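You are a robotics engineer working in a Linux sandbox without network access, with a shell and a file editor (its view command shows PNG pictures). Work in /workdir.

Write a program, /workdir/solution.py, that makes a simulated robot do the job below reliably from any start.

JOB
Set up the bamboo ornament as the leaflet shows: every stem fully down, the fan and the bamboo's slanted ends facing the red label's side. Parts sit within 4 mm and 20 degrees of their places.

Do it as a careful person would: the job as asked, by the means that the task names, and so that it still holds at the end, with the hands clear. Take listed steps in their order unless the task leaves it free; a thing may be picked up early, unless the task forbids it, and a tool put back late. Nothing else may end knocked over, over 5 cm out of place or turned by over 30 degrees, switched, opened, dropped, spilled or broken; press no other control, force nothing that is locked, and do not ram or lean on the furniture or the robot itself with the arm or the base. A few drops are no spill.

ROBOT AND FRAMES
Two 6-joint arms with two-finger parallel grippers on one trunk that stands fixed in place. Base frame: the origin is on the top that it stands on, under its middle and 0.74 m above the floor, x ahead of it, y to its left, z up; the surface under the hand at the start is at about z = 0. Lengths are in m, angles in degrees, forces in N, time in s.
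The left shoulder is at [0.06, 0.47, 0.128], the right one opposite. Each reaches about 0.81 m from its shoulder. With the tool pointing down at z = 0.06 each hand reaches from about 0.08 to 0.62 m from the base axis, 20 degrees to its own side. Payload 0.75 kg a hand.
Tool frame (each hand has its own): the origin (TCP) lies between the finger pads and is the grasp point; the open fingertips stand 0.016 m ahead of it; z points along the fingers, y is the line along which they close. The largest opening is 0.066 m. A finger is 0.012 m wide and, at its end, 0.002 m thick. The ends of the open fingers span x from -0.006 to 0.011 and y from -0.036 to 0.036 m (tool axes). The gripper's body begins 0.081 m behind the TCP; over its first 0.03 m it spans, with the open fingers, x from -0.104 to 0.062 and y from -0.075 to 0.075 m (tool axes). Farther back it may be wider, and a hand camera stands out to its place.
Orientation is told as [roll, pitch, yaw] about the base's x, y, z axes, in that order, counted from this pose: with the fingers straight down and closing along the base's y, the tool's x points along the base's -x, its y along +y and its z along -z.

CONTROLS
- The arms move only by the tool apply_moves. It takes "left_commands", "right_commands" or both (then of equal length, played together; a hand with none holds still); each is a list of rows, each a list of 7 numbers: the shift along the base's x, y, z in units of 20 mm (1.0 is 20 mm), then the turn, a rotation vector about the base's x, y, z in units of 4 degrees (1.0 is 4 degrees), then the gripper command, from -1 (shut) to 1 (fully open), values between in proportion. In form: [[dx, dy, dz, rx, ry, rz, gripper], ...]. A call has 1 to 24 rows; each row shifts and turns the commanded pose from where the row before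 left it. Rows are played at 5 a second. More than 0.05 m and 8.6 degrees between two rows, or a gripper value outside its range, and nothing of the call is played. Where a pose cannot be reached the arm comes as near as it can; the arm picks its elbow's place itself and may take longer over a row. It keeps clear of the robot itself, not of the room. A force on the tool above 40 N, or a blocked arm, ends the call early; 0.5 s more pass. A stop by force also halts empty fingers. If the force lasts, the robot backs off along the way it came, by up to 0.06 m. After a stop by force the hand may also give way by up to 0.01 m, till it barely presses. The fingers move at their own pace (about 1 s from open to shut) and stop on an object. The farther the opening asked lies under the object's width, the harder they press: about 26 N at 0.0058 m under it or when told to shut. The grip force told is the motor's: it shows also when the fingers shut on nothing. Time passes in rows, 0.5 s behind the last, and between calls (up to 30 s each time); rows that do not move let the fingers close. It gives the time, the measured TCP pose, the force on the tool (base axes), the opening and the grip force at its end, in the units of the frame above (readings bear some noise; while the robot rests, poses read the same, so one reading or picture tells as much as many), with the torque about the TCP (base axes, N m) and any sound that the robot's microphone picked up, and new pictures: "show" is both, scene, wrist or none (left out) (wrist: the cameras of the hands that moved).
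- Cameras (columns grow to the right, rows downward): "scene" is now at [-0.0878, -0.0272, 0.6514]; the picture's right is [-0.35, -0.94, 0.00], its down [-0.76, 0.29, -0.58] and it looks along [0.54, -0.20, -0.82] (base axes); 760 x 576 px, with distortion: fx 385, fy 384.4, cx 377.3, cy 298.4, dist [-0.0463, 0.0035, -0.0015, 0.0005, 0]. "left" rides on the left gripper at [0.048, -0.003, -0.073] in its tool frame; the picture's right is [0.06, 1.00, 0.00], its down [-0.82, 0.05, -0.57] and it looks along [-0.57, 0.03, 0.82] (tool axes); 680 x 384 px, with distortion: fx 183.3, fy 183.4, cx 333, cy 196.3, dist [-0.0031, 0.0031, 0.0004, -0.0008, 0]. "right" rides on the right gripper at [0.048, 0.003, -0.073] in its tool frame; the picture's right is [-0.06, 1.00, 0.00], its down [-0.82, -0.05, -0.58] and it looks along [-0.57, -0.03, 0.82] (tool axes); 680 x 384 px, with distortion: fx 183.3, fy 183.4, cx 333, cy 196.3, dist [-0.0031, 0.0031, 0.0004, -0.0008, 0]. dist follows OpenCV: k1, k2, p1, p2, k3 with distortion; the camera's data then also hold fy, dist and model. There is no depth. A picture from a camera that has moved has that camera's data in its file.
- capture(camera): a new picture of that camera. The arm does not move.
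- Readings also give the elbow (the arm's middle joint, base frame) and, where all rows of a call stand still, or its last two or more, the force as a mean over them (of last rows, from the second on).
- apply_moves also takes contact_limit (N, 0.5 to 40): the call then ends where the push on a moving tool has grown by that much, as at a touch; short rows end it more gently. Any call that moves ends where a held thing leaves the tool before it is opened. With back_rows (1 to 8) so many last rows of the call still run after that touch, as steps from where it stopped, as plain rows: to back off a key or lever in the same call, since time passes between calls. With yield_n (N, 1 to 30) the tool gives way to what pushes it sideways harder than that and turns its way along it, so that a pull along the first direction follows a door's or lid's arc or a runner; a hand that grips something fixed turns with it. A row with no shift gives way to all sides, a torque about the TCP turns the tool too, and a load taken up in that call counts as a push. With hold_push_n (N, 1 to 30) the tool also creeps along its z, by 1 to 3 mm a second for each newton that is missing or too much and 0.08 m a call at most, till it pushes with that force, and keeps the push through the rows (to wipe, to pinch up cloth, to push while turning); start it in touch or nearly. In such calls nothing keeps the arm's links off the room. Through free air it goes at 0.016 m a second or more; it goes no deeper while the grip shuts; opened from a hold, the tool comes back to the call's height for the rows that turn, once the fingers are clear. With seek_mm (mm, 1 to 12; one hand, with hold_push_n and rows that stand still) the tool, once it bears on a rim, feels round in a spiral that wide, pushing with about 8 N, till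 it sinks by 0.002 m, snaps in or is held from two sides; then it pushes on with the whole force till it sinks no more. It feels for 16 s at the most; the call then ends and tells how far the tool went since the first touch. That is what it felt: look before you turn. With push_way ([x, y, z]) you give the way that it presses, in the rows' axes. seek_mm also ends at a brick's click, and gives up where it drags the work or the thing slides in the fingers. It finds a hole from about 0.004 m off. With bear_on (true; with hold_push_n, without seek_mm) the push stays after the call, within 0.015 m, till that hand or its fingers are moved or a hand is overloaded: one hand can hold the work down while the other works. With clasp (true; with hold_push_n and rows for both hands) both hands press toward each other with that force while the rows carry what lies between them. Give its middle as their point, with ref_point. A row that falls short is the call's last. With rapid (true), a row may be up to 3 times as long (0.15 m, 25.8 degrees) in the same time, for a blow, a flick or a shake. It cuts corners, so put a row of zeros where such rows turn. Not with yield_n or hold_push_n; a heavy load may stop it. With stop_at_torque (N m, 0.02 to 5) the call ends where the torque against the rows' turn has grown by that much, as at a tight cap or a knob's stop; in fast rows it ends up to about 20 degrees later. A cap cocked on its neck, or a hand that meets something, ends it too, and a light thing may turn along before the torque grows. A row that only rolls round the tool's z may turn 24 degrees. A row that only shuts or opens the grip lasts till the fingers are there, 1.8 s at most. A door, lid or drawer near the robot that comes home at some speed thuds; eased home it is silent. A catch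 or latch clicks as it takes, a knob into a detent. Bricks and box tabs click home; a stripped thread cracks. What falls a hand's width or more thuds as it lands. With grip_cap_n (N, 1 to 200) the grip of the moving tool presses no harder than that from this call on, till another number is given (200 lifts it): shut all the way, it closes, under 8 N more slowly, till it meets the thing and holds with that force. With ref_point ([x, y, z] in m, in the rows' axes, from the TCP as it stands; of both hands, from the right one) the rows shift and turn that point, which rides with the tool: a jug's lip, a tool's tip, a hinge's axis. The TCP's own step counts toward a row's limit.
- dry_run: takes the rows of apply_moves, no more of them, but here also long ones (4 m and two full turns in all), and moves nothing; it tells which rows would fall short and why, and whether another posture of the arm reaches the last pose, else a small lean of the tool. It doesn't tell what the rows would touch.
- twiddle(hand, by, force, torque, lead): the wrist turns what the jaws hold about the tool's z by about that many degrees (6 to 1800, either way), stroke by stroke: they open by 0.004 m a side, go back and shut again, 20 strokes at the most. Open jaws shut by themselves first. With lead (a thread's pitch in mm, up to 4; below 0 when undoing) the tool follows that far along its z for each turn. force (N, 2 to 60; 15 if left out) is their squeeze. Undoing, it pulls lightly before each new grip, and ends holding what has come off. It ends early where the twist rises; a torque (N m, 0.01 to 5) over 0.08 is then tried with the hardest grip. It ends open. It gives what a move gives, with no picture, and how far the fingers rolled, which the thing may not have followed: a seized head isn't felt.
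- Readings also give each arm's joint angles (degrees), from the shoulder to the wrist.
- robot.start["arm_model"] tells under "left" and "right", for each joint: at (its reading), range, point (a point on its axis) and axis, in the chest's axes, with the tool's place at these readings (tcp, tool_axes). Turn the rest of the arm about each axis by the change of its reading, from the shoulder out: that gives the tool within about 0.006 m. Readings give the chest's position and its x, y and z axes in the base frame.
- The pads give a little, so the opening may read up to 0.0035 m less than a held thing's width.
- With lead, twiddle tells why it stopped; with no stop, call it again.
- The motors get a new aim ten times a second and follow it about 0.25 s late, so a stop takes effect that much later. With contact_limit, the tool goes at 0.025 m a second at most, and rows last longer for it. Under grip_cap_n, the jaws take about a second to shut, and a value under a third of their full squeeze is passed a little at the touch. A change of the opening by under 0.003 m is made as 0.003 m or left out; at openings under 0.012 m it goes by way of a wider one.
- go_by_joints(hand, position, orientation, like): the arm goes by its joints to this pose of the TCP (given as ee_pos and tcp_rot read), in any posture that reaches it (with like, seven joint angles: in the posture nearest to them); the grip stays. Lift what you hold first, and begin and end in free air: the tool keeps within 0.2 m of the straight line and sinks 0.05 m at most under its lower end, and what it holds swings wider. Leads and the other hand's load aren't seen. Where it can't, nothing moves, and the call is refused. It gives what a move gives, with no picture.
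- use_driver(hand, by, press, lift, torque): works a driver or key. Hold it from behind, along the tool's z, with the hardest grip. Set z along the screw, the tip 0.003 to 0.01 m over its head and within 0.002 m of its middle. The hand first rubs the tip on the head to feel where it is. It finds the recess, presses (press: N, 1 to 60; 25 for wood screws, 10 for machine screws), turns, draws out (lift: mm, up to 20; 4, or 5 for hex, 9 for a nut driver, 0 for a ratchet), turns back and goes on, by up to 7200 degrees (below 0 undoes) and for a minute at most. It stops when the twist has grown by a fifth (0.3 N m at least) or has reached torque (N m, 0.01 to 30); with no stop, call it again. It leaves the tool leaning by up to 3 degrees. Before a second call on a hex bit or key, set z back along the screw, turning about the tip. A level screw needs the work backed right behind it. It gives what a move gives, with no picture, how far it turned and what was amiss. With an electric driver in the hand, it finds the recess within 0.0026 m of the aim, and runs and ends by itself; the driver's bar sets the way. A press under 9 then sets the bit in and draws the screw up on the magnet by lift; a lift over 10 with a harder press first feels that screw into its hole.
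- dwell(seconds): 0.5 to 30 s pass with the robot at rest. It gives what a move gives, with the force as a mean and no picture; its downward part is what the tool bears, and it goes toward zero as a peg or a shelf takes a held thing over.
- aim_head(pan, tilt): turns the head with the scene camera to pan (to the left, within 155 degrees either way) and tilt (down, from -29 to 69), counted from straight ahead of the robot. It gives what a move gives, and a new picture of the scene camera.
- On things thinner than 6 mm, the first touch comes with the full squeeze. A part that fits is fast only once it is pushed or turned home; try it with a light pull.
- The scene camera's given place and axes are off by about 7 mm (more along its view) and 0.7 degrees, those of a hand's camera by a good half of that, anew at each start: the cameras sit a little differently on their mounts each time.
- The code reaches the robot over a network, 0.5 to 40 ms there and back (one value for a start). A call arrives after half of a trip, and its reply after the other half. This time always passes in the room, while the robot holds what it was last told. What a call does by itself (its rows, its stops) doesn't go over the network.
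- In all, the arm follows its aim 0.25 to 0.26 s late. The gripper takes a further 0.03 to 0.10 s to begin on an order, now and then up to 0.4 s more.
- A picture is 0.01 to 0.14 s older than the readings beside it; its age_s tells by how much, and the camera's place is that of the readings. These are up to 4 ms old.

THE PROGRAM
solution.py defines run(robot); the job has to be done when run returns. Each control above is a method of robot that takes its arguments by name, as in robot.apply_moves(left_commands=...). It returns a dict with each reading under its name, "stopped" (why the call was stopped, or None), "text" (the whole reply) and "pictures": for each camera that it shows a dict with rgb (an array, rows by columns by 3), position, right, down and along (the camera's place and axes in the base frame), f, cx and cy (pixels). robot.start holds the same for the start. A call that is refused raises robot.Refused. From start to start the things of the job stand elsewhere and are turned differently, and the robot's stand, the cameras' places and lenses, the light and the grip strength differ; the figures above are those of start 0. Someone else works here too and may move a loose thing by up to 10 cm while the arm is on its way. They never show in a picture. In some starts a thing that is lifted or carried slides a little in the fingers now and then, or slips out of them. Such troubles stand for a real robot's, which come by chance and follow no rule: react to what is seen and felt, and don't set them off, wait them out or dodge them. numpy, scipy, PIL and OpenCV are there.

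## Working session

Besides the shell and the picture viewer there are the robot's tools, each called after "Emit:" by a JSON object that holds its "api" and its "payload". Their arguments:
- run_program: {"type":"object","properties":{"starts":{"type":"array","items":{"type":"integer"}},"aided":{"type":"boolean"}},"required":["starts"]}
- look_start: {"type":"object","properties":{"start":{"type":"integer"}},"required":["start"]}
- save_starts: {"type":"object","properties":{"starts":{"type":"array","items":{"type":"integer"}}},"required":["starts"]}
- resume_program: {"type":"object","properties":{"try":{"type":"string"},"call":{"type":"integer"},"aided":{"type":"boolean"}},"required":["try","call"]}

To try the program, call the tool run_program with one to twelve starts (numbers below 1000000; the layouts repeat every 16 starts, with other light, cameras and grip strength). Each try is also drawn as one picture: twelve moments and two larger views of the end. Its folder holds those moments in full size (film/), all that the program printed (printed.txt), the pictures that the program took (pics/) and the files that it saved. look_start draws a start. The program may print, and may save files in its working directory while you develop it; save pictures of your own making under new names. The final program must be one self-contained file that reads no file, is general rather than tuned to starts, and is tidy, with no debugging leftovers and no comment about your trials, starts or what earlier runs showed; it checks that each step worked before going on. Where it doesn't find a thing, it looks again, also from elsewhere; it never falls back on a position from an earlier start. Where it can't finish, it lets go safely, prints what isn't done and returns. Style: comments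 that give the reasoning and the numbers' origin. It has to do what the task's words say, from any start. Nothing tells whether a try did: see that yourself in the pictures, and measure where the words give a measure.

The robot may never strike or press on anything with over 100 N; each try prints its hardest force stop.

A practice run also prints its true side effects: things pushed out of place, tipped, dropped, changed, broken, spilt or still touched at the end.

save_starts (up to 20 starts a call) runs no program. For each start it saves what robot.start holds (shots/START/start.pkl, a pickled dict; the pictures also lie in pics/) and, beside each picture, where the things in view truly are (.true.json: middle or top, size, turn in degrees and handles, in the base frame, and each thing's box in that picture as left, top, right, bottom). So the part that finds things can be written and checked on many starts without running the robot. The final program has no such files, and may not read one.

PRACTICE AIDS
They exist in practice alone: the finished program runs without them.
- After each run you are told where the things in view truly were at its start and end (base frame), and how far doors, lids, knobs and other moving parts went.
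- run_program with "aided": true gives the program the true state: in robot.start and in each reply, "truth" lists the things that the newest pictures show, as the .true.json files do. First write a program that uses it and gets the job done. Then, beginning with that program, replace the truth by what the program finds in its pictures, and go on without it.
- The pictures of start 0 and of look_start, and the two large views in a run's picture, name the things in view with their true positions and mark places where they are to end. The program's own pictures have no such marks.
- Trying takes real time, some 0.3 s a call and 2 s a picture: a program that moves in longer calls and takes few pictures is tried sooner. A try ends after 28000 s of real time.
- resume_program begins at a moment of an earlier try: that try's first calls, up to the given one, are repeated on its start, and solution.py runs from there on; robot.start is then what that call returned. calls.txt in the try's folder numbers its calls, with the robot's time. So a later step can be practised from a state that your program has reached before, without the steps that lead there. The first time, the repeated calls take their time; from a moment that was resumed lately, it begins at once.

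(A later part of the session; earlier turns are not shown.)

```bash
cd /workdir && sed -n '1,23p;327,350p' runs/018_start65/log.txt | cut -c1-260; echo ......; sed -n '925,990p' runs/018_start65/log.txt | cut -c1-220
```

```text
[0 c0 cpu3 r83082] survey 
[107 c25 cpu11 r83220] take_stock 15
    find tall bamboo 15 0.77/498 [378.9  95.1   5.5] [-0.  0.  1.]
    find middle bamboo 15 0.76/582 [372.1 -14.5   5.6] [-0. -0.  1.]
    find short bamboo 15 0.75/405 [376.1  41.8   5.5] [-0. -0.  1.]
    find plum blossom sprig 15 0.93/206 [ 239.9 -464.6   17.8] [ 0.2 -0.2  1. ]
    find berry sprig 15 1.15/236 [ 251.6 -396.4    7. ] [ 0. -0.  1.]
    find gold fan 15 0.96/190 [302.8  10.9   6.5] [-0.1 -0.1  1. ]
    find kale rosette 15 1.27/215 [ 191.8 -206.8    0. ] [0. 0. 1.]
    find pine sprig 15 1.21/258 [ 350.9 -246.    13.3] [ 0.5 -0.9  0. ]
    find pine sprig 15 1.22/264 [ 212.9 -314.8   15.6] [-1.   0.3 -0. ]
     take_stock -> 
       short bamboo [376.1  41.8   5.5] [-0. -0.  1.] -142 
       middle bamboo [372.1 -14.5   5.6] [-0. -0.  1.] -25 
       tall bamboo [378.8  95.1   5.3] [-0.  0.  1.] -58 
       pine sprig [ 350.9 -246.    13.2] [ 0.5 -0.9  0. ] 31 
       pine sprig [ 212.8 -314.8   15.6] [-1.   0.3 -0. ] 74 
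       berry sprig [ 251.  -391.     6.8] [ 0.  -0.1  1. ] 101 
       plum blossom sprig [ 240.2 -463.1   17.1] [ 0.2 -0.2  1. ] 106 
       gold fan [302.9  10.8   6.4] [-0.1 -0.1  1. ] -53 
       kale rosette [ 192.  -206.3   -0. ] [-0. -0.  1.] 175 
       stands [((83, 64), array([339.8,  42.6])), ((64, 64), array([ 283.7, -432.6]))] leaflet (array([ 462.7, -204.4]), -94)
     survey -> ([0.4, 0.38, 0.5, 0.42, 0.33, 0.37, 0.46, 0.47, 0.49, 0.25, 0.31, 0.35, 0.34, 0.38, 0.27], array([ 331.9, -165.2]), np.float64(179.38727398507183), [array([-0.8, -0.4,  0.5,  2.9,  1.9,  0.8]), array([ 0.1, -0.2,  0.1, -0.6,  2.2,  2. ])])
[781 c346 cpu108 r84248] fill ================ 7 gold fan
     first_grasp -> cost 1.3
[781 c346 cpu109 r84249] pick ('right', 'gold fan', 'h80 t0 d0 az0', 'TRUE [-1.1 -3.4  0. ] tilt 0/7 yaw -54.0/-53')
      fit#167 gold  [116] 0.80/50  [ 0.5  2.9  0.1 -0.6 -0.6 -0.7] TRUE [-3.7 -4.3 -0.5] tilt 0/7 yaw -54.0/-54 col -0.25
       settle [ 0.1 -4.   2.7 -0.4  0.2 -1. ] 1 [ 0.7  0.2 -4.3 -0.3  0.3  0. ]
       settle [-0.1 -0.1 -0.1  0.  -0.2 -0. ] 0 [-0.1 -0.1 -0.1  0.  -0.2 -0. ]
       shut 3.0 26.1
      fit#168 gold  [117] 0.57/18  [ 0.1 -0.6 -0.1  0.2 -0.1 -2.7] TRUE [ 0.9 -1.1 -0.7] tilt 4/6 yaw -53.0/-56
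      fit#169 gold  [117] 1.10/14  [ 0.6 -2.6 -0.5  2.7 -4.5 -7.1] TRUE [-0.4  1.8 -0.3] tilt 4/10 yaw -53.0/-61
      fit#170 gold  [117] 1.19/15  [ 0.6 -2.6 -0.6  2.7 -4.4 -7.3] TRUE [-0.4  1.8 -0.2] tilt 4/10 yaw -53.0/-61
      fit#171 gold  [117] 1.17/15  [ 0.6 -2.4 -0.6  2.6 -4.4 -6.9] TRUE [-0.4  1.8 -0.2] tilt 4/9 yaw -53.0/-61
     pick -> width 3.0 force [ 2.5  4.8 -6. ]
     seating -> cost 1.5
[800 c356 cpu110 r84268] insert ('right', 'turned 180')
      fit#172 block [119, 118] 0.17/184  [1.9 0.6 0.  0.  0.  0.9] 
      base False [0. 0. 0.]
      fit#173 gold  [118, 119] 0.74/109  [ 0.6 -0.2 -0.4 -0.3 -0.7 -5.8] TRUE [ 0.5 -0.5 -0.8] tilt 1/0 yaw -1.0/-7
      fit#174 gold  [118, 119] 0.73/103  [  0.1  -2.5  -0.5   2.8  -1.  -12.4] TRUE [ 0.6  0.  -0.7] tilt 1/3 yaw -1.0/-13
      fit#175 gold  [118, 119] 0.74/109  [  0.8  -0.3  -0.4  -0.3  -0.5 -10.4] TRUE [ 0.4 -0.5 -0.8] tilt 1/0 yaw -1.0/-11
      fit#176 gold  [118, 119] 0.74/100  [  0.4  -2.1  -0.5   2.4  -0.8 -12.5] TRUE [ 0.5 -0.2 -0.7] tilt 1/3 yaw -1.0/-13
     sight -> foot [-0.  -1.  25.8] axis [-0.1  0.2]
       settle [ 0.2 -0.7 -3.8  0.1 -0.1  6. ] 1 [ 0.5  0.3 -1.9  0.   0.2  0.3]
      fit#177 block [120, 121] 0.21/89  [ 0.6 -2.2  0.   0.   0.   0.1] 
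      base False [0. 0. 0.]
......
      fit#537 kale  [286, 287] 1.01/110  [ 0.6  0.9  0.7 -1.7  0.9  0. ] TRUE [ 0.1  0.1 -1.5] tilt 0/2 yaw 69.0/133
      fit#538 kale  [286, 287] 1.02/111  [ 0.6  0.9  0.7 -1.6  0.8  0. ] TRUE [ 0.1  0.  -1.5] tilt 0/1 yaw 69.0/133
     sight -> foot [ -1.3  -0.2 -16.8] axis [0.3 0.6]
      fit#539 kale  [289, 288] 1.07/131  [ 0.   0.   0.8 -0.2 -0.   0. ] TRUE [ 0.3 -0.2 -0.8] tilt 0/0 yaw 67.0/133 col 0.24
     verify -> kale   z 0.8 yaw -50
[2073 c954 cpu309 r86015] inspect 
      fit#540 short [293, 290, 291, 292] 0.66/311  [-0.3 -0.3 -0.3  0.1  0.1 -0.7] TRUE [0.  0.3 0.4] tilt 0/0 yaw -170.0/-170 col -0.05
      fit#541 middl [293, 290, 292, 291] 0.69/428  [ 1.9 -0.2  1.6 -0.1  0.4 -1.6] TRUE [-0.2  0.7  0.5] tilt 0/0 yaw 177.0/178 col 0.08
      fit#542 tall  [293, 290, 291, 292] 0.64/506  [-0.4 -0.   0.4  0.2  0.4  0.9] TRUE [ 0.5 -0.3  0.5] tilt 0/0 yaw 179.0/-179 col 0.08
      fit#543 pine  [291, 292, 290, 293] 0.94/60  [ 0.1 -0.  -1.3  0.   0.5  0. ] TRUE [-0.6  0.   1.3] tilt 0/1 yaw -69.0/68 col 0.16
      fit#544 pine  [291, 292, 290, 293] 1.10/41  [-0.1  0.  -1.8 -0.5 -0.5  0. ] TRUE [-0.1 -0.3  2. ] tilt 0/1 yaw -69.0/-90 col 0.27
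      fit#545 berry [293, 291, 290, 292] 1.17/145  [ 0.1 -0.1 -1.   0.   0.5  0. ] TRUE [0.3 0.5 0.2] tilt 6/5 yaw -65.0/149 col 0.72
      fit#546 plum  [290, 292, 293, 291] 0.93/155  [ 0.2  0.  -0.5 -0.4  0.3  0. ] TRUE [0.1 0.4 1.1] tilt 0/1 yaw 170.0/49 col 0.40
      fit#547 gold  [291, 293, 290, 292] 0.84/132  [ 0.1 -0.1 -3.3  0.2 -0.4  4.2] TRUE [ 0.9 -0.2  2.8] tilt 0/0 yaw -167.0/16 col 0.26
      fit#548 kale  [290, 293, 291, 292] 0.94/101  [-0.   0.   0.2  0.1  0.   0. ] TRUE [ 0.3 -0.2 -1. ] tilt 0/0 yaw 67.0/133 col -0.06
     verify -> short  z 0.1 yaw 7; middl  z -0.0 yaw -5; tall   z 0.0 yaw -2; pine   z -1.3 yaw -115; pine   z -2.0 yaw 87; berry  z 0.0 yaw -34; plum   z -0.6 yaw -134; gold   z -2.8 yaw -166; kale   z 1.0 yaw -50
     inspect -> [3]
[2109 c963 cpu314 r86057] fill ================ 3 pine sprig
[2109 c963 cpu314 r86057] search 
      fit#549 block [298, 294, 296, 297, 295] 0.51/221  [-3.1 -3.   0.   0.   0.   1.7] 
      fit#550 short [294, 295, 296, 297, 298] 0.57/40  [-0.3 -0.4  0.3  0.3 -0.   0.7] TRUE [-0.2 -0.1  0. ] tilt 0/1 yaw -170.0/-169 col 0.22
      fit#551 middl [294, 295, 296, 297, 298] 0.00/0  [0. 0. 0. 0. 0. 0.] TRUE [-0.3  0.7  0.5] tilt 0/0 yaw 177.0/178 col 0.00
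      fit#552 tall  [294, 295, 296, 297, 298] 0.53/65  [-0.2 -0.5  0.1 -1.  -0.2  0.1] TRUE [ 0.2 -0.7  0.4] tilt 0/1 yaw 179.0/-179 col 0.29
      fit#553 pine  [294, 295, 296, 297, 298] 0.82/50  [-0.4  1.   0.2  0.3  0.2  0. ] TRUE [0.5 0.2 1.1] tilt 0/1 yaw -69.0/68 col 0.37
      fit#554 pine  [294, 295, 296, 297, 298] 0.91/49  [-0.2 -0.8  0.7  0.1  0.1  0. ] TRUE [ 0.6 -0.4  1.3] tilt 0/1 yaw -69.0/-90 col 0.51
      fit#555 berry [294, 295, 296, 297, 298] 1.25/45  [ 0.   0.   0.1 -0.1  0.1  0. ] TRUE [0.2 0.7 0.1] tilt 6/5 yaw -65.0/149 col 0.52
      fit#556 plum  [294, 295, 296, 297, 298] 0.00/0  [0. 0. 0. 0. 0. 0.] TRUE [0.1 0.2 1.1] tilt 0/1 yaw 170.0/49 col 0.00
      fit#557 gold  [294, 295, 296, 297, 298] 0.78/7  [ 0.2 -0.5  1.3  0.   0.4  3.1] TRUE [0.9 0.4 1.5] tilt 0/0 yaw -167.0/20 col 0.14
      fit#558 kale  [294, 295, 296, 297, 298] 0.00/0  [0. 0. 0. 0. 0. 0.] TRUE [ 0.4 -0.3 -1. ] tilt 0/0 yaw 67.0/133 col 0.00
      fit#559 block [294, 295, 296, 297, 298] 0.83/426  [0.3 0.8 0.  0.  0.  0. ] 
[2152 c973 cpu319 r86096] take_stock 5
     take_stock -> 
       short bamboo [ 323.4 -177.9   35.1] [-0. -0.  1.] -170 
       middle bamboo [ 357.5 -177.3   35. ] [-0.  0.  1.] 178 
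       tall bamboo [ 342.3 -212.2   35. ] [-0. -0.  1.] -179 
       pine sprig [ 291.8 -219.6   33.7] [-0.  0.  1.] 68 
       pine sprig [ 290.5 -219.    33. ] [0. 0. 1.] -90 
       berry sprig [ 283.6 -166.7   35. ] [ 0.1 -0.1  1. ] 149 
       plum blossom sprig [ 394.  -162.4   34.4] [-0.  0.  1.] 49 
       gold fan [ 310.1 -128.4   32.2] [-0. -0.  1.] 17 
       kale rosette [ 365.6 -125.2   36. ] [-0. -0.  1.] 133 
       stands [((64, 64), array([ 283.7, -432.6]))] leaflet (array([ 462.7, -204.4]), -94)
[2152 c973 cpu319 r86096] search 
      fit#560 block [303, 301, 300, 302, 299] 0.53/398  [ 2.1  4.5  0.   0.   0.  -3.7] 
      fit#561 short [299, 300, 301, 302, 303] 0.76/139  [ 0.  -0.5 -0.1  0.6 -0.   0.5] TRUE [ 0.1 -0.2  0.4] tilt 0/1 yaw -170.0/-170 col 0.33
      fit#562 middl [299, 300, 301, 302, 303] 0.51/93  [ 0.8  0.6 -0.5 -0.2 -0.3 -0.8] TRUE [0.5 1.2 1. ] tilt 0/0 yaw 177.0/177 col 0.22
      fit#563 tall  [299, 300, 301, 302, 303] 0.65/171  [ 0.4 -0.5  0.2  0.3 -0.4  0.8] TRUE [ 0.7 -0.8  0.2] tilt 0/0 yaw 179.0/-178 col 0.46
      fit#564 pine  [299, 300, 301, 302, 303] 0.60/31  [ 0.1  0.3 -0.2  0.2  0.   0. ] TRUE [-0.4 -0.1  1.5] tilt 0/1 yaw -69.0/68 col 0.26
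      fit#565 pine  [299, 300, 301, 302, 303] 0.50/26  [ 0.  -0.  -0.2  0.2 -0.1  0. ] TRUE [-0.3 -0.   2.2] tilt 0/1 yaw -69.0/-90 col 0.18
      fit#566 berry [299, 300, 301, 302, 303] 1.16/68  [-0.1  0.2  0.3  0.1  0.1  0. ] TRUE [ 0.3  0.9 -0. ] tilt 6/5 yaw -65.0/149 col 0.38
      fit#567 plum  [299, 300, 301, 302, 303] 0.94/51  [-0.4 -0.1  0.5 -0.3  0.1  0. ] TRUE [0.2 0.7 0.7] tilt 0/1 yaw 170.0/49 col 0.11
      fit#568 gold  [299, 300, 301, 302, 303] 0.74/44  [-0.9 -0.3  0.7 -0.6 -0.3  2.8] TRUE [1.5 0.7 2.2] tilt 0/1 yaw -167.0/19 col 0.18
      fit#569 kale  [299, 300, 301, 302, 303] 0.57/22  [ 0.5  0.4 -0.1  0.1 -0.2  0. ] TRUE [ 1.1 -0.4 -0.9] tilt 0/0 yaw 67.0/133 col 0.08
      fit#570 block [299, 300, 301, 302, 303] 0.66/445  [0.7 1.4 0.  0.  0.  0.1] 
[2200 c983 cpu325 r86142] take_stock 5
     take_stock -> 
       short bamboo [ 324.  -177.6   35.1] [-0. -0.  1.] -170 
       middle bamboo [ 358.1 -177.    35. ] [-0.  0.  1.] 178 
       tall bamboo [ 342.9 -211.9   35. ] [-0. -0.  1.] -179 
       pine sprig [ 292.4 -219.3   33.7] [-0.  0.  1.] 68 
       pine sprig [ 291.1 -218.7   33. ] [0. 0. 1.] -90 
       berry sprig [ 284.2 -166.4   35. ] [ 0.1 -0.1  1. ] 149 
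       plum blossom sprig [ 394.6 -162.1   34.4] [-0.  0.  1.] 49 
       gold fan [ 310.7 -128.1   32.2] [-0. -0.  1.] 17 
       kale rosette [ 366.2 -124.9   36. ] [-0. -0.  1.] 133 
       stands [((64, 64), array([ 283.7, -432.6]))] leaflet (array([ 462.7, -204.4]), -94)
```

```bash
cd /workdir && grep -n "pine" runs/018_start65/log.txt | sed -n '1,200p' | grep -v "fit#" | cut -c1-200 | sed -n '1,60p'; sed -n '448,486p' runs/018_start65/log.txt | cut -c1-200
```

```text
10:    find pine sprig 15 1.21/258 [ 350.9 -246.    13.3] [ 0.5 -0.9  0. ]
11:    find pine sprig 15 1.22/264 [ 212.9 -314.8   15.6] [-1.   0.3 -0. ]
16:       pine sprig [ 350.9 -246.    13.2] [ 0.5 -0.9  0. ] 31 
17:       pine sprig [ 212.8 -314.8   15.6] [-1.   0.3 -0. ] 74 
89:[300 c121 cpu46 r83602] fill ================ 3 pine sprig
92:[300 c121 cpu46 r83603] pick ('right', 'pine sprig', 'h82 t50 d-7 az140', 'TRUE [ 0.9  0.1 -0.5] tilt 90/90 yaw -106.0/74')
101:   DROP pine sprig foot [ 202.7 -267.9  101.6] axis [-0.5  0.7  0.4] call 132
102:[328 c135 cpu48 r83645] recover ('TROUBLE', Trouble('the pine sprig has slipped out of the fingers'), [0.0, 0.0659])
116:    find pine sprig 5 1.17/237 [ 165.2 -342.3   15.4] [-0.7  0.8 -0. ]
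121:       pine sprig [ 350.9 -246.    13.2] [ 0.5 -0.9  0. ] 31 
122:       pine sprig [ 165.2 -342.3   15.4] [-0.7  0.8 -0. ] -139 
130:[373 c146 cpu60 r83708] pick ('right', 'pine sprig', 'h82 t50 d-7 az240', 'TRUE [-0.5 -0.6  0.1] tilt 90/90 yaw -138.0/-139')
161:     verify -> pine   z 0.6 yaw 50
162:[448 c181 cpu69 r83811] fill ================ 4 pine sprig
164:[448 c181 cpu69 r83811] pick ('right', 'pine sprig', 'h82 t80 d-7 az300', 'TRUE [-0.2  0.2  0.9] tilt 90/89 yaw 32.0/31')
169:   DROP pine sprig foot [ 351.1 -246.    32.7] axis [ 0.5 -0.8 -0. ] call 190
170:[473 c193 cpu70 r83834] recover ('TROUBLE', Trouble('the pine sprig has slipped out of the fingers'), [0.0, 0.0659])
183:    find pine sprig 5 1.06/264 [ 311.5 -269.    15.3] [ 0.6 -0.8  0. ]
188:       pine sprig [ 311.4 -268.9   15.2] [ 0.6 -0.8  0. ] -169 
189:       pine sprig [ 383.1 -209.5   35.6] [0. 0. 1.] -131 
196:[513 c204 cpu78 r83882] pick ('right', 'pine sprig', 'h82 t60 d-7 az170', 'TRUE [ 0.4  0.9 -1.1] tilt 90/89 yaw -142.0/-169')
229:     verify -> pine   z 0.9 yaw 40
285:       pine sprig [ 281.3 -208.1   35.9] [-0.  0.  1.] -141 
286:       pine sprig [ 383.5 -209.2   35.6] [0. 0. 1.] -131 
468:    find pine sprig 5 0.76/106 [ 293.7 -222.5   36.2] [-0.   0.1  1. ]
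469:    find pine sprig 5 0.76/107 [ 293.9 -222.7   36.2] [-0.   0.1  1. ]
472:    find pine sprig 12 0.98/390 [ 289.5 -219.2   35.5] [0. 0. 1.]
473:    find pine sprig 12 1.00/158 [ 289.7 -219.2   34.8] [0. 0. 1.]
481:       pine sprig [ 291.  -219.7   35. ] [-0.  0.  1.] 68 
482:       pine sprig [ 289.7 -219.1   34.8] [ 0. -0.  1.] -90 
581:       pine sprig [ 291.  -219.7   35. ] [-0.  0.  1.] 68 
582:       pine sprig [ 289.7 -219.1   34.8] [ 0. -0.  1.] -90 
741:       pine sprig [ 291.1 -220.6   35. ] [-0.  0.  1.] 68 
742:       pine sprig [ 289.8 -219.9   34.8] [ 0. -0.  1.] -90 
839:       pine sprig [ 291.4 -219.6   35. ] [-0.  0.  1.] 68 
840:       pine sprig [ 290.1 -219.    34.8] [ 0. -0.  1.] -90 
886:       pine sprig [ 291.4 -219.7   35. ] [-0.  0.  1.] 68 
887:       pine sprig [ 290.  -219.1   34.8] [ 0. -0.  1.] -90 
940:     verify -> short  z 0.1 yaw 7; middl  z -0.0 yaw -5; tall   z 0.0 yaw -2; pine   z -1.3 yaw -115; pine   z -2.0 yaw 87; berry  z 0.0 yaw -34; plum   z -0.6 yaw -134; gold   z -2.8 yaw -166; ka
942:[2109 c963 cpu314 r86057] fill ================ 3 pine sprig
960:       pine sprig [ 291.8 -219.6   33.7] [-0.  0.  1.] 68 
961:       pine sprig [ 290.5 -219.    33. ] [0. 0. 1.] -90 
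984:       pine sprig [ 292.4 -219.3   33.7] [-0.  0.  1.] 68 
985:       pine sprig [ 291.1 -218.7   33. ] [0. 0. 1.] -90 
1008:       pine sprig [ 292.3 -219.3   33.7] [-0.  0.  1.] 69 
1009:       pine sprig [ 291.  -218.7   33. ] [0. 0. 1.] -90 
1032:       pine sprig [ 292.8 -220.1   33.7] [-0.  0.  1.] 68 
1033:       pine sprig [ 291.5 -219.5   33. ] [0. 0. 1.] -90 
1057:       pine sprig [ 291.7 -218.8   33.7] [-0.  0.  1.] 68 
1058:       pine sprig [ 290.4 -218.1   33. ] [0. 0. 1.] -90 
1082:       pine sprig [ 291.8 -220.5   33.7] [-0.  0.  1.] 68 
1083:       pine sprig [ 290.5 -219.8   33. ] [0. 0. 1.] -90 
1107:       pine sprig [ 292.4 -219.3   33.7] [-0.  0.  1.] 68 
1108:       pine sprig [ 291.1 -218.7   33. ] [0. 0. 1.] -90 
1131:       pine sprig [ 293.1 -219.8   33.7] [-0.  0.  1.] 69 
1132:       pine sprig [ 291.7 -219.1   33. ] [0. 0. 1.] -90 
1155:       pine sprig [ 293.2 -220.1   33.7] [-0.  0.  1.] 68 
1156:       pine sprig [ 291.8 -219.5   33. ] [0. 0. 1.] -90 
1179:       pine sprig [ 292.8 -220.4   33.7] [-0.  0.  1.] 68 
1180:       pine sprig [ 291.5 -219.8   33. ] [0. 0. 1.] -90 
[943 c435 cpu141 r84515] search 
      fit#242 block [143, 146, 145, 147] 0.27/308  [ 2.8  1.8  0.   0.   0.  -1.3] 
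      base False [0. 0. 0.]
      fit#243 short [143, 144, 145, 146, 147] 0.31/197  [-3.1  1.2  1.3 -1.1 -3.3  5.4] TRUE [-3.7  1.  -0.7] tilt 0/3 yaw -170.0/-171 col -0.05
      fit#244 middl [143, 144, 145, 146, 147] 0.20/142  [ 1.9  0.6  0.  -2.3  0.7 -1.9] TRUE [2.  1.9 0.2] tilt 0/2 yaw 177.0/170 col -0.25
      fit#245 tall  [143, 144, 145, 146, 147] 0.45/255  [-3.4  6.   0.7 -0.  -5.1 -0.2] TRUE [-0.9  7.3  0.2] tilt 0/5 yaw 179.0/176 col 0.24
      fit#246 pine  [143, 144, 145, 146, 147] 0.33/113  [ 0.   0.4 -0.5 -0.2  0.1  0. ] TRUE [ 2.9 -2.7 -0.4] tilt 0/0 yaw -69.0/-141 col -0.09
      fit#247 pine  [143, 144, 145, 146, 147] 0.27/42  [-0.   0.5 -0.4  0.2  0.   0. ] TRUE [ 1.9  3.6 -0.1] tilt 0/0 yaw 155.0/-131 col -0.37
      fit#248 berry [143, 144, 145, 146, 147] 0.29/124  [ 0.3 -0.9 -0.3 -0.8 -0.6  0. ] TRUE [ 2.4 -6.8 -0.3] tilt 6/1 yaw -65.0/149 col -0.63
      fit#249 plum  [143, 144, 145, 146, 147] 0.42/70  [-0.4 -1.3  0.4 -1.   0.7  0. ] TRUE [-1.4  5.1 -1.4] tilt 0/2 yaw 170.0/49 col -0.57
      fit#250 kale  [143, 144, 145, 146, 147] 0.17/187  [ 1.7  0.4 -0.1  0.1 -1.1  0. ] TRUE [ 22.1  26.1 -23.9] tilt 76/1 yaw -168.0/175 col -0.89
      fit#251 block [143, 144, 145, 146, 147] 0.09/254  [ 1.4 -0.1  0.   0.   0.   1.3] 
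      fit#252 block [143, 144, 145, 146, 147] 0.76/417  [0.4 0.8 0.  0.  0.  0.1] 
[987 c446 cpu148 r84559] take_stock 5
    find middle bamboo 5 0.64/47 [342.  146.3   0. ] [-0.  0.  1.]
    find short bamboo 5 0.89/205 [ 325.  -177.8   34.5] [-0. -0.  1.]
    find plum blossom sprig 5 0.55/58 [ 398.2 -158.6   36.6] [-0.1 -0.   1. ]
    find berry sprig 5 0.92/122 [ 289.5 -168.9   34.6] [-0. -0.  1.]
    find gold fan 5 0.69/238 [ 105.6 -113.6    5.3] [ 0.3 -0.9  0. ]
    find kale rosette 5 0.70/71 [ 291.1 -237.8   26.5] [-0.8  0.5 -0.1]
    find pine sprig 5 0.76/106 [ 293.7 -222.5   36.2] [-0.   0.1  1. ]
    find pine sprig 5 0.76/107 [ 293.9 -222.7   36.2] [-0.   0.1  1. ]
    find plum blossom sprig 12 0.90/248 [ 393.3 -162.7   35. ] [-0.  0.  1.]
    find kale rosette 12 0.68/107 [ 290.8 -238.2   28.6] [-0.8  0.5 -0.1]
    find pine sprig 12 0.98/390 [ 289.5 -219.2   35.5] [0. 0. 1.]
    find pine sprig 12 1.00/158 [ 289.7 -219.2   34.8] [0. 0. 1.]
    find kale rosette 15 0.73/171 [ 290.2 -238.1   30.9] [-0.8  0.6 -0.2]
    find kale rosette 19 0.66/255 [ 289.7 -238.3   31.5] [-0.8  0.6 -0.2]
    find kale rosette 23 0.81/282 [ 289.2 -239.    32.8] [-0.8  0.6 -0.2]
     take_stock -> 
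       short bamboo [ 322.6 -178.2   35.4] [-0. -0.  1.] -170 
       middle bamboo [342.  146.3   0. ] [-0.  0.  1.] 154 
       tall bamboo [ 331.4 -205.2   34.6] [-0. -0.  1.] 176 
       pine sprig [ 291.  -219.7   35. ] [-0.  0.  1.] 68 
       pine sprig [ 289.7 -219.1   34.8] [ 0. -0.  1.] -90 
       berry sprig [ 283.1 -166.8   36. ] [ 0.1 -0.1  1. ] 149 
       plum blossom sprig [ 393.3 -162.7   34.9] [-0.  0.  1.] 49 
       gold fan [ 105.4 -113.5    5.5] [ 0.4 -0.9  0. ] 21 
       kale rosette [ 289.6 -238.7   32. ] [-0.8  0.6 -0.2] 43 
```

```bash
cd /workdir && cat src/e_view.py src/bb_looks.py; cat lib.py | head -120; cat t72.py
```

```text
# ---------------------------------------------------------------- pictures

class Lens:
    """A hand camera, with its pictures' distortion taken out."""

    def __init__(self, picture):
        self.focal = np.array([picture["f"], picture.get("fy", picture["f"])])
        self.centre = np.array([picture["cx"], picture["cy"]])
        self.size = np.array(picture["rgb"].shape[1::-1])
        self.gains = np.ones(3)  # for red, green and blue, against its colour cast
        matrix = np.diag([*self.focal, 1.0])
        matrix[:2, 2] = self.centre
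        self.maps = cv2.initUndistortRectifyMap(matrix, np.array(picture.get("dist", [0.0] * 5)),
                                                None, matrix, tuple(self.size), cv2.CV_32FC1)

    def straightened(self, rgb):
        return cv2.remap(np.ascontiguousarray(rgb), *self.maps, cv2.INTER_CUBIC)

    def pixels(self, points):
        """Of points in camera axes; those behind the camera land far outside the picture."""
        return points[..., :2] / np.maximum(points[..., 2:], 1e-4) * self.focal + self.centre

    def rays(self, pixels):
        return np.concatenate([(pixels - self.centre) / self.focal, np.ones_like(pixels[..., :1])], -1)

    def open_area(self, camera, opening):
        """The pixels that the hand's own fingers do not cover, with 2 mm to spare."""
        area = np.ones(self.size[::-1], np.uint8)
        area[(self.maps[0] < 2) | (self.maps[0] > self.size[0] - 3)
             | (self.maps[1] < 2) | (self.maps[1] > self.size[1] - 3)] = 0
        for side in (-1, 1):
            corners = np.array([(x * MM, side * (opening / 2 + y * MM), (z + 2.5) * MM)
                                for z, x0, x1, thick in FINGER[:-1] for x in (x0 - 1, x1 + 1)
                                for y in (-1.5, thick + 1.5)])
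            finger = self.pixels(carry(inverse(camera), corners))
            # Its carriage, too near the lens to project, fills the picture's lower corner.
            border, root = (side > 0) * self.size[0], finger[finger[:, 1].argmax(), 0]
            carriage = [(border, 0.44 * self.size[1]), (border, self.size[1]), (root, self.size[1])]
            cv2.fillConvexPoly(area, cv2.convexHull(np.vstack([finger, carriage]).astype(np.int32)), 0)
        return area


def lookup(image, pixels):
    """The image's values at the nearest pixels; what lies outside gets those of its border."""
    columns = np.clip(pixels[..., 0] + 0.5, 0, image.shape[1] - 1).astype(np.intp)
    return image[np.clip(pixels[..., 1] + 0.5, 0, image.shape[0] - 1).astype(np.intp), columns]


def unhidden(eyes, points, solids, balls=None):
    """Whether nothing lies between each eye (..., 3) and each point (n, 3)."""
    toward = eyes[..., None, :] - points
    length = norm(toward)[..., None]
    steps = np.minimum(np.r_[4, 8, 13:60:7, 62:250:12] * MM, length - 25 * MM)
    probes = points[:, None] + steps[..., None] * (toward / length)[..., None, :]
    return gaps(probes, 0.0, solids, balls).min(-1) > 0


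class View:
    """A picture of a hand camera, with the arm's reading at that time."""

    def __init__(self, arm, reply):
        self.arm, self.lens, self.reading = arm, arm.lens, arm.reading
        self.rgb = self.lens.straightened(reply["pictures"][arm.side]["rgb"])
        self.opening, self.screen = arm.width, arm.other.screen()
        self.place()

    def place(self):
        """Works out the camera's pose and the colours, with its errors as they are known by now."""
        self.camera = self.arm.true_tool(*self.reading, self.arm.errors) @ self.arm.camera
        self.bits = colour_bits(np.minimum(self.rgb * self.lens.gains, 255)) | OPEN
        self.bits *= self.lens.open_area(self.arm.camera, self.opening)

    @property
    def eye(self):
        return self.camera[:3, 3]

    def pixels(self, points):
        return self.lens.pixels((points - self.eye) @ self.camera[:3, :3])

    def covers(self, points):
        return lookup(self.bits, self.pixels(points)) > 0

    def sees(self, points, solids):
        return unhidden(self.eye, points, solids, self.screen)

    def without(self, parts):
        """This view with these parts blanked out, so that their colours speak for nothing else."""
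        rest = copy(self)
        rest.bits = self.bits.copy()
        for part in parts:
            for piece in part.kind.look.pieces:
                points = carry(inverse(self.camera) @ part.frame, piece.points)
                points = points[points[:, 2] > 20 * MM]
                if len(points) > 2:
                    hull = cv2.convexHull(self.lens.pixels(points).round().astype(np.int32))
                    spare = (2 * MM + 2 * piece.rough) * self.lens.focal[0] / points[:, 2].mean() + 1
                    cv2.fillConvexPoly(rest.bits, hull, 0)
                    cv2.polylines(rest.bits, [hull], True, 0, int(2 * spare))
        return rest

    def edges_of(self, things):
        """A picture that is 1 along the smooth outlines of these things (look, frame)."""
        image = np.zeros(self.bits.shape, np.uint8)
        for look, frame in things:
            for piece in look.pieces:
                points = carry(inverse(self.camera) @ frame, piece.points)
                if piece.rough < MM and points[:, 2].min() > 20 * MM:
                    hull = cv2.convexHull((8 * self.lens.pixels(points)).round().astype(np.int32))
                    cv2.polylines(image, [hull], True, 1, 2, shift=3)
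        return image

    def on_level(self, pixels, z):
        """Where the rays through these pixels meet a level plane."""
        rays = self.lens.rays(pixels) @ self.camera[:3, :3].T
        return self.eye + rays * (z - self.eye[2]) / np.minimum(rays[..., 2:], -1e-3)


# ---------------------------------------------------------------- the base's holes

def dark_spots(rgb):
    """The outlines (32 pixels each, to a fraction) of dark ellipses on a bright ground."""
    grey = rgb.astype(np.float32).mean(2)
    ground = cv2.morphologyEx(grey, cv2.MORPH_CLOSE, np.ones((51, 51), np.uint8))
    dark = ((grey < 0.62 * ground) & (ground > 110)).astype(np.uint8)
    angle = np.linspace(0, 2 * np.pi, 32, endpoint=False)
    circle, across = np.c_[np.cos(angle), np.sin(angle)], np.arange(-2, 3.01, 0.25)
    spots = []
    for contour in cv2.findContours(dark, cv2.RETR_LIST, cv2.CHAIN_APPROX_NONE)[0]:
        if len(contour) < 7:
            continue
        middle, sizes, slant = cv2.fitEllipse(contour)
        half = np.array(sizes) / 2
        if not (0.6 < half[0] and half[1] < min(45, half[0] / 0.3)
                and 0.8 < cv2.contourArea(contour) / (np.pi * half.prod()) < 1.15
                and lookup(dark, np.array(middle))):
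            continue
        axes = turn(Z, slant * DEG)[:2, :2]
        rim, outward = circle * half @ axes.T + middle, unit(circle / half @ axes.T)
        line = rim[:, None] + outward[:, None] * across[:, None]
        rise = np.diff(map_coordinates(grey, line[..., ::-1].transpose(2, 0, 1), order=1), axis=1)
        weight = np.maximum(rise, 0) ** 2 + 1e-9
        spots.append(rim + outward * (weight @ (across[1:] - 0.125) / weight.sum(1))[:, None])
    return spots


def find_holes(view):
    """Looks for the base's pattern of holes in one view. Gives the numbers of the holes found
    and the pixels of their middles, or None. The camera's pose may be some degrees off."""
    spots = []
    for outline in dark_spots(view.rgb):
        rim = view.on_level(outline, BASE_TOP * MM)[:, :2]
        if norm(rim - view.eye[:2]).max() < 0.7:
            fit = np.linalg.lstsq(np.c_[2 * rim, np.ones(len(rim))], (rim ** 2).sum(1), rcond=None)[0]
            radii = norm(rim - fit[:2])
            if 4 * MM < radii.mean() < 19 * MM and radii.std() < 0.17 * radii.mean():
                spots.append((*fit[:2], radii.mean()))
    if len(spots) < 5:
        return None
    spots = np.array(spots)
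    seen, model = spots[:, :2] @ [1, 1j], HOLES @ [1, 1j]
    alike = np.abs(np.log(spots[:, 2, None] / HOLE_RADII)) < 0.38
    # Any two spots taken for any two holes fix a turn, a scale and a shift; the best one wins.
    i, k = np.nonzero(alike)
    a, b = np.triu_indices(len(i), 1)
    usable = np.abs(model[k[a]] - model[k[b]]) > 50 * MM
    a, b = a[usable], b[usable]
    factor = (seen[i[a]] - seen[i[b]]) / (model[k[a]] - model[k[b]])
    usable = np.abs(np.abs(factor) - 1) < 0.25
    if not usable.any():
        return None
    a, factor = a[usable], factor[usable]
    guess = seen[i[a], None] + factor[:, None] * (model - model[k[a], None])
    apart = np.where(alike, np.abs(guess[:, None] - seen[:, None]), 1)
    best = apart[np.minimum(apart.min(1), 9 * MM).sum(1).argmin()]
    holes = np.flatnonzero(best.min(0) < 7 * MM)
    if len(holes) < 6:
        return None
    middles = spots[best.argmin(0)[holes], :2]
    return holes, view.pixels(np.c_[middles, np.full(len(holes), BASE_TOP * MM)])


def level_pose(x, y, yaw):
    return along(X, x) @ along(Y, y) @ turn(Z, yaw)


def base_from_holes(view, holes, pixels):
    """(x, y, yaw) of the base as one view has it."""
    seen, model = view.on_level(pixels, BASE_TOP * MM)[:, :2] @ [1, 1j], HOLES[holes] @ [1, 1j]
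    yaw = np.angle(np.vdot(model - model.mean(), seen - seen.mean()))
    middle = seen.mean() - np.exp(1j * yaw) * model.mean()
    return np.array([middle.real, middle.imag, yaw])


def calibrate(arms, sightings):
    """Fits both arms' errors and the base's place to views of its holes: [(view, holes, pixels)].
    Gives the base's pose and how badly each view fits (about 1 is usual)."""
    count = len(Arm.ERROR_SIZES)
    sizes = np.r_[Arm.ERROR_SIZES, Arm.ERROR_SIZES, 0.05, 0.05, 0.5]
    start = np.r_[arms[0].errors, arms[1].errors, base_from_holes(*sightings[-1])]
    # Besides the pixels' own noise, each view may be off as a whole by what the model leaves out.
    whiteners = []
    for view, _, pixels in sightings:
        points = carry(inverse(view.camera), view.on_level(pixels, BASE_TOP * MM))
        nudges = twist(np.diag([0.4 * MM] * 3 + [0.12 * DEG] * 3))
        effects = (view.lens.pixels(carry(nudges, points)) - pixels).reshape(6, -1)
        spread = effects.T @ effects + 0.15 ** 2 * np.eye(pixels.size)
        whiteners.append(np.linalg.inv(np.linalg.cholesky(spread)))

    def misfits(x):
        mouths = carry(level_pose(*x[-3:]), HOLE_MOUTHS)
        result = [None] * len(sightings)
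        for arm, errors in zip(arms, (x[:count], x[count:-3])):
            own = [n for n, sighting in enumerate(sightings) if sighting[0].arm is arm]
            if own:
                joints, tools = map(np.array, zip(*(sightings[n][0].reading for n in own)))
                cameras = arm.true_tool(joints, tools, errors) @ arm.mount @ twist(errors[9:])
                for n, seen in zip(own, arm.lens.pixels(carry(inverse(cameras), mouths))):
                    _, holes, pixels = sightings[n]
                    result[n] = whiteners[n] @ (seen[holes] - pixels).ravel()
        return result

    def residuals(x):
        return np.concatenate(misfits(x) + [x[:-3] / sizes[:-3]])

    x = least_squares(residuals, start, x_scale=sizes, loss="soft_l1", f_scale=2, max_nfev=40).x
    arms[0].errors, arms[1].errors = x[:count], x[count:-3]
    return level_pose(*x[-3:]), np.array([np.sqrt(np.mean(m ** 2)) for m in misfits(x)])


def balance(lens, views, base):
    """Takes out a camera's colour cast by the base's top, where that is lit but not glaring."""
    points = carry(base, BASE_LOOK.points[BASE_LOOK.sections == 1])
    rgb = np.vstack([lookup(view.rgb, view.pixels(points))[view.covers(points)] for view in views])
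    rgb = rgb[(rgb.min(1) > 110) & (rgb.max(1) < 250)]
    if len(rgb) > 10:
        lens.gains = TOP_TINT / np.median(rgb / rgb[:, 1:2], 0)


# ---------------------------------------------------------------- how things look
# Each pixel gets a bit for every colour that it could be. The ranges of hue (degrees), saturation
# and brightness hold about nine in ten pixels of that surface, in light and in shade.
COLOUR_RANGES = [
    ((46, 102), (0.56, 1), (14, 170)),    # bamboo
    ((68, 132), (0.2, 0.64), (8, 160)),   # pine needles, the kale's outer leaves
    ((25, 48), (0.85, 1), (60, 255)),     # the fan
    ((-2, 12), (0.55, 1), (30, 255)),     # berries, the fan's sun, the label
    ((-23, -1), (0.3, 0.95), (40, 255)),  # plum blossom
    ((-80, -22), (0.3, 1), (25, 255)),    # kale
    ((10, 29), (0.33, 0.85), (18, 175)),  # stems
    ((27, 62), (0.22, 0.84), (100, 255)),  # light wood, the bamboos' cut
    ((-120, 240), (0, 0.25), (125, 255)),  # paper, the base's top
    ((5, 45), (0.3, 0.8), (30, 215)),     # the leaflet's brown pictures
    ((-120, 240), (0, 1), (0, 75))]       # holes, deep shade, the robot
LIT_GREEN = ((68, 105), (0.33, 1), (150, 255))  # a bamboo that lies has the lamps full on it
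GREEN, NEEDLES, GOLD, RED, PINK, PURPLE, BROWN, WOOD, PALE, PRINT, DARK, OPEN = (
    1 << bit for bit in range(len(COLOUR_RANGES) + 1))  # OPEN: not covered by the own fingers
DARKER, YELLOWER = unit(np.array([(-1, -1, -1), (1.5, 0.7, -1.5)]))  # tints, as directions in RGB
TOP_TINT = np.array([1.07, 1, 0.89])  # of the base's top, in the light that these ranges are for
PART_COLOURS = GREEN | NEEDLES | GOLD | RED | PINK | PURPLE


def colour_bits(rgb):
    hsv = cv2.cvtColor(cv2.GaussianBlur(rgb.astype(np.float32), (3, 3), 0.6), cv2.COLOR_RGB2HSV)
    hsv[..., 0] = (hsv[..., 0] + 120) % 360 - 120
    bits = np.zeros(rgb.shape[:2], np.uint16)
    for bit, ranges in [*enumerate(COLOUR_RANGES), (0, LIT_GREEN)]:
        bits |= (cv2.inRange(hsv, *zip(*ranges)) > 0).astype(np.uint16) << bit
    return bits


def ring(radius, z, count=24, slope=0.0, start=0.0):
    angle = (np.arange(count) + start) * 2 * np.pi / count
    x, y = radius * np.cos(angle), radius * np.sin(angle)
    return np.c_[x, y, z + slope * y]


class Look:
    """A thing's appearance, given in mm in its own frame.
    Patches are bits of its surface, for finding it: each has a place, an area (as a vector along
    its normal), the colours that speak for it and those that say nothing. They come in numbered
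    sections, which all count alike.
    Points around it are such that its main colour has to end before them.
    Pieces give the outlines that serve to measure it: convex hulls of points or, if they have
    `normals`, closed lines on its surface, with their inside to the left. That inside is known
    by its colours or by a tint against the outside. The real line strays from theirs by `rough`."""

    Piece = namedtuple("Piece", "points rough colours tint normals")

    def __init__(self, colour=0):
        self.colour = colour
        self.points, self.areas, self.around = np.zeros((3, 0, 3), np.float32)
        self.good, self.idle, self.sections = np.zeros((3, 0), np.uint16)
        self.pieces = []

    def add_patches(self, section, points, areas, good, idle=0):
        self.sections = np.append(self.sections, np.full(len(points), section))
        self.points = np.vstack([self.points, MM * points], dtype=np.float32)
        self.areas = np.vstack([self.areas, np.broadcast_to(areas, points.shape)], dtype=np.float32)
        self.good = np.append(self.good, np.full(len(points), good, np.uint16))
        self.idle = np.append(self.idle, np.full(len(points), idle, np.uint16))

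    def add_around(self, *points):
        self.around = np.vstack([self.around, *(MM * np.array(p) for p in points)], dtype=np.float32)

    def add_piece(self, points, rough, colours=0, tint=(0, 0, 0), normals=None):
        colours = np.broadcast_to(colours, len(points)).astype(np.uint16)
        self.pieces.append(self.Piece(MM * points, rough * MM, colours, tint, normals))

    def add_round_patches(self, section, profile, count, good, idle=0, keep=None):
        """Of the surface turned from a profile [(z, radius)], a ring of them every 7 mm or so."""
        for (z0, r0), (z1, r1) in zip(profile, profile[1:]):
            rings = max(1, round(np.hypot(z1 - z0, r1 - r0) / 7))
            for n in range(rings):
                z, r = z0 + (z1 - z0) * (n + 0.5) / rings, r0 + (r1 - r0) * (n + 0.5) / rings
                start = 0.382 * len(self.points) / count  # staggered by the golden angle
                points = ring(max(r - 1, 0), z, count, start=start)
                areas = ring(z1 - z0, r0 - r1, count, start=start)
                kept = keep(points) if keep else slice(None)
                self.add_patches(section, points[kept], areas[kept] * 2 * np.pi * r / count / rings,
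                                 good, idle)

    def add_flat_patches(self, section, frame, x, y, step, good, idle=0):
        """Of a rectangle in the x-y plane of a frame (whose position is in mm as well)."""
        counts = [max(1, round((high - low) / step)) for low, high in (x, y)]
        points = grid(*(np.linspace(low, high, 2 * count + 1)[1::2]
                        for (low, high), count in zip((x, y), counts)), [0])
        area = (x[1] - x[0]) * (y[1] - y[0]) / len(points)
        self.add_patches(section, carry(frame, points), area * frame[:3, 2], good, idle)


import pickle,sys,time,types,glob
exec(''.join(open(f).read() for f in sorted(glob.glob('/workdir/src/*.py'))+['/workdir/dev/util.py']))
from mont import mont
def load(r):
    D=pickle.load(open(f'/workdir/runs/{r}/views.pkl','rb')); rob=types.SimpleNamespace(start=D['start']); scene=Scene()
    arms={s:Arm(rob,s,scene) for s in('right','left')}; arms['right'].other,arms['left'].other=arms['left'],arms['right']
    for s in arms: arms[s].errors=D['errors'][s]
    V=[]
    for d in D['views']:
        v=View.__new__(View); v.arm=arms[d['side']]; v.lens=v.arm.lens; v.__dict__.update({k:d[k] for k in d if k!='side'}); v.__dict__.setdefault('screen',None); v.place(); v.bits=(colour_bits(v.rgb)|OPEN)*v.lens.open_area(v.arm.camera,v.opening); V.append(v)
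    scene.base=D['base']; return scene,arms,V
def rect(v,frame,x,y,res=.25):
    xs=np.arange(x[0],x[1],res); ys=np.arange(y[1],y[0],-res); P=np.stack([*np.meshgrid(xs,ys),np.zeros((len(ys),len(xs)))],-1)*MM
    uv=v.pixels(carry(frame,P.reshape(-1,3))).reshape(len(ys),len(xs),2).astype(np.float32)
    return cv2.remap(v.rgb[...,::-1].copy(),uv[...,0],uv[...,1],cv2.INTER_CUBIC)
def ticks(im,x,y,res=.25,step=10):
    im=im.copy()
    for t in range(int(np.ceil(x[0]/step))*step,int(x[1]),step):
        c=int((t-x[0])/res); cv2.line(im,(c,im.shape[0]-8),(c,im.shape[0]),(255,255,0),1); cv2.putText(im,str(t),(c-8,im.shape[0]-10),0,.3,(255,255,0),1)
    for t in range(int(np.ceil(y[0]/step))*step,int(y[1]),step):
        r=int((y[1]-t)/res); cv2.line(im,(0,r),(8,r),(255,255,0),1); cv2.putText(im,str(t),(10,r+3),0,.3,(255,255,0),1)
    return im

def recal(sc,arms,V):
    S=[(v,*h) for v in V if v.tag=='survey' for h in [find_holes(v)] if h]; sc.base,m=calibrate([arms['right'],arms['left']],S)
    for v in V: v.place()
    b=[t for v in V for t in v.truth or [] if t['name']=='ornament base']
    if b: sc.off=sc.base[:3,3]-np.array(b[0]['centre'])*[1,1,0]

RUNS=sorted(r[5:] for r in glob.glob('/workdir/runs/00[89]_*'.replace('/workdir/','')))
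import os
def loadc(r):
    """load, with a cached recalibration"""
    sc,arms,V=load(r); f=f'/workdir/runs/{r}/cal.pkl'
    if not os.path.exists(f):
        S=[(v,*h) for v in V if v.tag.startswith(('survey','close')) for h in [find_holes(v)] if h]; A=[arms['right'],arms['left']]
        base,m=calibrate(A,S); base,m=calibrate(A,[s for s,x in zip(S,m) if x<1.1])
        pickle.dump((base,{s:a.errors for s,a in arms.items()}),open(f,'wb'))
    sc.base,e=pickle.load(open(f,'rb'))
    for s in arms: arms[s].errors=e[s]
    for v in V: v.place()
    b=[t for v in V for t in v.truth or [] if t['name']=='ornament base'][0]
    c=np.array(b['centre'])*[1,1,0]; sc.T=shift(sc.base[:3,3]-c)
    return sc,arms,V
def things(V):
    th={}
    for v in V:
        for t in v.truth or []:
            n=t['name']
            if n=='pine sprig':
                k=[k for k in th if k.startswith('pine') and norm(np.subtract(th[k]['centre'],t['centre']))<.02]
                n=k[0] if k else f'pine{len(th)}'
            th.setdefault(n,t)
    return th
def true_scene(sc,V):
    th=things([v for v in V if v.tag=='survey']); allth=things(V)
    sc.parts=[Part(KINDS[t['name']],sc.T@truth_frame(t)) for t in th.values() if t['name'] in KINDS]; sc.stands={}
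    for n,t in allth.items():
        F=sc.T@shift(np.array(t['centre'])*[1,1,0])@turn(Z,t.get('yaw',0)*DEG)
        if 'stand' in n:
            a,b=np.array(t['size'][:2])*500; sc.stands[round(a),round(b)]=Solid(F,(-a,a),(-b,b),(0,28))
        if 'leaflet' in n: sc.leaflet=F@along(Y,-.0965)
    sc.unseen=[]
def draw(v,look,frame,im=None,col=(0,255,255),k=1,solids=None):
    if im is None: im=cv2.resize(v.rgb[...,::-1],None,fx=k,fy=k,interpolation=cv2.INTER_CUBIC)
    P=outline(look,frame,v)[0]; W=carry(frame,P)
    if solids is not None and len(W): W=W[unhidden(v.eye,W,solids)]
    for x,y in (v.pixels(W)+.5)*k-.5: cv2.circle(im,(int(round(x)),int(round(y))),1 if k>2 else 0,col,-1)
    return im
def crop(v,look,frames,size=300,solids=None,gamma=.7):
    P=v.pixels(carry(frames[0],np.vstack([p.points for p in look.pieces]))); P=np.clip(P,0,v.lens.size); c=(P.min(0)+P.max(0))/2; h=max((P.max(0)-P.min(0)).max()/2*1.2,20); k=size/2/h
    M=np.array([[k,0,size/2-k*c[0]],[0,k,size/2-k*c[1]]]); im=cv2.warpAffine(v.rgb[...,::-1],M,(size,size),flags=cv2.INTER_CUBIC); im=(255*(im/255.)**gamma).astype(np.uint8)
    for F,col in zip(frames,[(255,255,0),(0,0,255),(255,0,255)]):
        W=carry(F,outline(look,F,v)[0])
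        if solids is not None and len(W): W=W[unhidden(v.eye,W,solids)]
        for x,y in v.pixels(W)@M[:,:2].T+M[:,2]: cv2.circle(im,(int(round(x*8)),int(round(y*8))),6,col,-1,cv2.LINE_AA,3)
    return im
def err(p,F):
    """centre error (mm), axis error, yaw error"""
    c=np.array([[0,0,p.kind.length*MM/2]]); d=(carry(F,c)-carry(p.frame,c))[0]/MM
    return d,np.arccos(np.clip(F[:3,2]@p.frame[:3,2],-1,1))/DEG,(wrapped((heading(F)-heading(p.frame))*(2 if p.kind is FAN else 1))/(2 if p.kind is FAN else 1)/DEG if p.kind.faces else 0)
def paint(v):
    im=(cv2.cvtColor(v.rgb,cv2.COLOR_RGB2GRAY)[...,None]*np.ones(3)*.3).astype(np.uint8)
    for b,c in [(PALE,(200,200,200)),(WOOD,(120,190,210)),(BROWN,(20,70,140)),(NEEDLES,(200,160,0)),(GREEN,(0,220,0)),(GOLD,(0,255,255)),(RED,(0,0,255)),(PINK,(200,130,255)),(PURPLE,(255,0,150))]: im[v.bits&b>0]=c
    im[v.bits==0]=0
    return im

def load2(r):
    """a traced run of the full program"""
    if not r.startswith('/'): r=glob.glob(f'/workdir/runs/*{r}')[-1]
    D=pickle.load(open(f'{r}/views.pkl','rb')); rob=types.SimpleNamespace(start=D['start']); scene=Scene()
    arms={s:Arm(rob,s,scene) for s in('right','left')}; arms['right'].other,arms['left'].other=arms['left'],arms['right']
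    for s in arms: arms[s].errors=D['errors'][s]
    class VS:
        def __init__(s): s.c={}
        def __len__(s): return len(D['views'])
        def __getitem__(s,n):
            if isinstance(n,slice): return [s[i] for i in range(*n.indices(len(s)))]
            if n not in s.c:
                d=D['views'][n]
                v=View.__new__(View); v.arm=arms[d['side']]; v.lens=v.arm.lens; v.__dict__.update({k:d[k] for k in d if k not in('side','jpg')}); v.rgb=cv2.imdecode(d['jpg'],1); v.n=n; v.place(); v.bits=(colour_bits(v.rgb)|OPEN)*v.lens.open_area(v.arm.camera,v.opening); s.c[n]=v
            return s.c[n]
    return D,scene,arms,VS()
def set_state(sc,st):
    sc.base,sc.leaflet=st['base'],st['leaflet']; sc.unseen=[]
    sc.stands={h:Solid(f@along(Z,-STAND_TOP/2*MM),(-h[0],h[0]),(-h[1],h[1]),(0,STAND_TOP)) for h,f in st['stands'].items()}
    for p,(F,lost,holder) in zip(sc.parts,st['parts']): p.place=F; p.lost=lost or bool(holder)
def fit_views(D,V,n):
    f=D['fits'][n]; vs=[V[i] for i in f['views']]
    for v,c in zip(vs,f['cams']): v.camera=c
    return f,vs
def kind_of(name): return next(k for k in ORDER if k.name==name)
def restore(r,view,call=None):
    """the state at a view (or at a later call with the same grips)"""
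    D,sc,arms,V=load2(r); v=V[view]; set_state(sc,v.state); mv=D['moves']
    def at(c):
        for a in arms.values():
            for m in mv[:c][::-1]:
                if m[0]==a.side: a.reading=m[2]; a.width=m[4]; a.opening=m[4]; break
    at(v.call)
from lib import *
D,sc,arms,V=load2('017_start57')
for n in (93,97,101,105,459):
    f,vs=fit_views(D,V,n); k=kind_of(f['name']); set_state(sc,max(vs,key=lambda v:v.n).state)
    me=[p for p in sc.parts if p.kind is k][0]
    g=Guess(f['guess'],f['pivot'],f['spread'][:3]/MM,f['spread'][3:]/DEG)
    r=Fitter(k.look,g,vs,sc.things(me),sc.looks(me)).locate(sc.rng)
    ag=agreement(k.look,r.frame[None],vs,[v.sees(carry(r.frame,k.look.points),sc.things(me)) for v in vs])[0]
    print(n,'%.2f -> %.2f/%d'%(f['support'],r.merit,r.count),np.round(r.steps*g.spread/([MM]*3+[DEG]*3),1),'col %.2f'%ag)
for a,b in (64,69),(87,92),(107,112):
    vs=V[a:b]; set_state(sc,vs[-1].state)
    for p in sc.parts:
        if p.kind is TALL: p.lost=True
    f=find_part(TALL,None,vs,sc); print(a,'%.2f/%d'%(f.merit,f.count),f.frame[:3,3].round(3),f.frame[:3,2].round(2))
```

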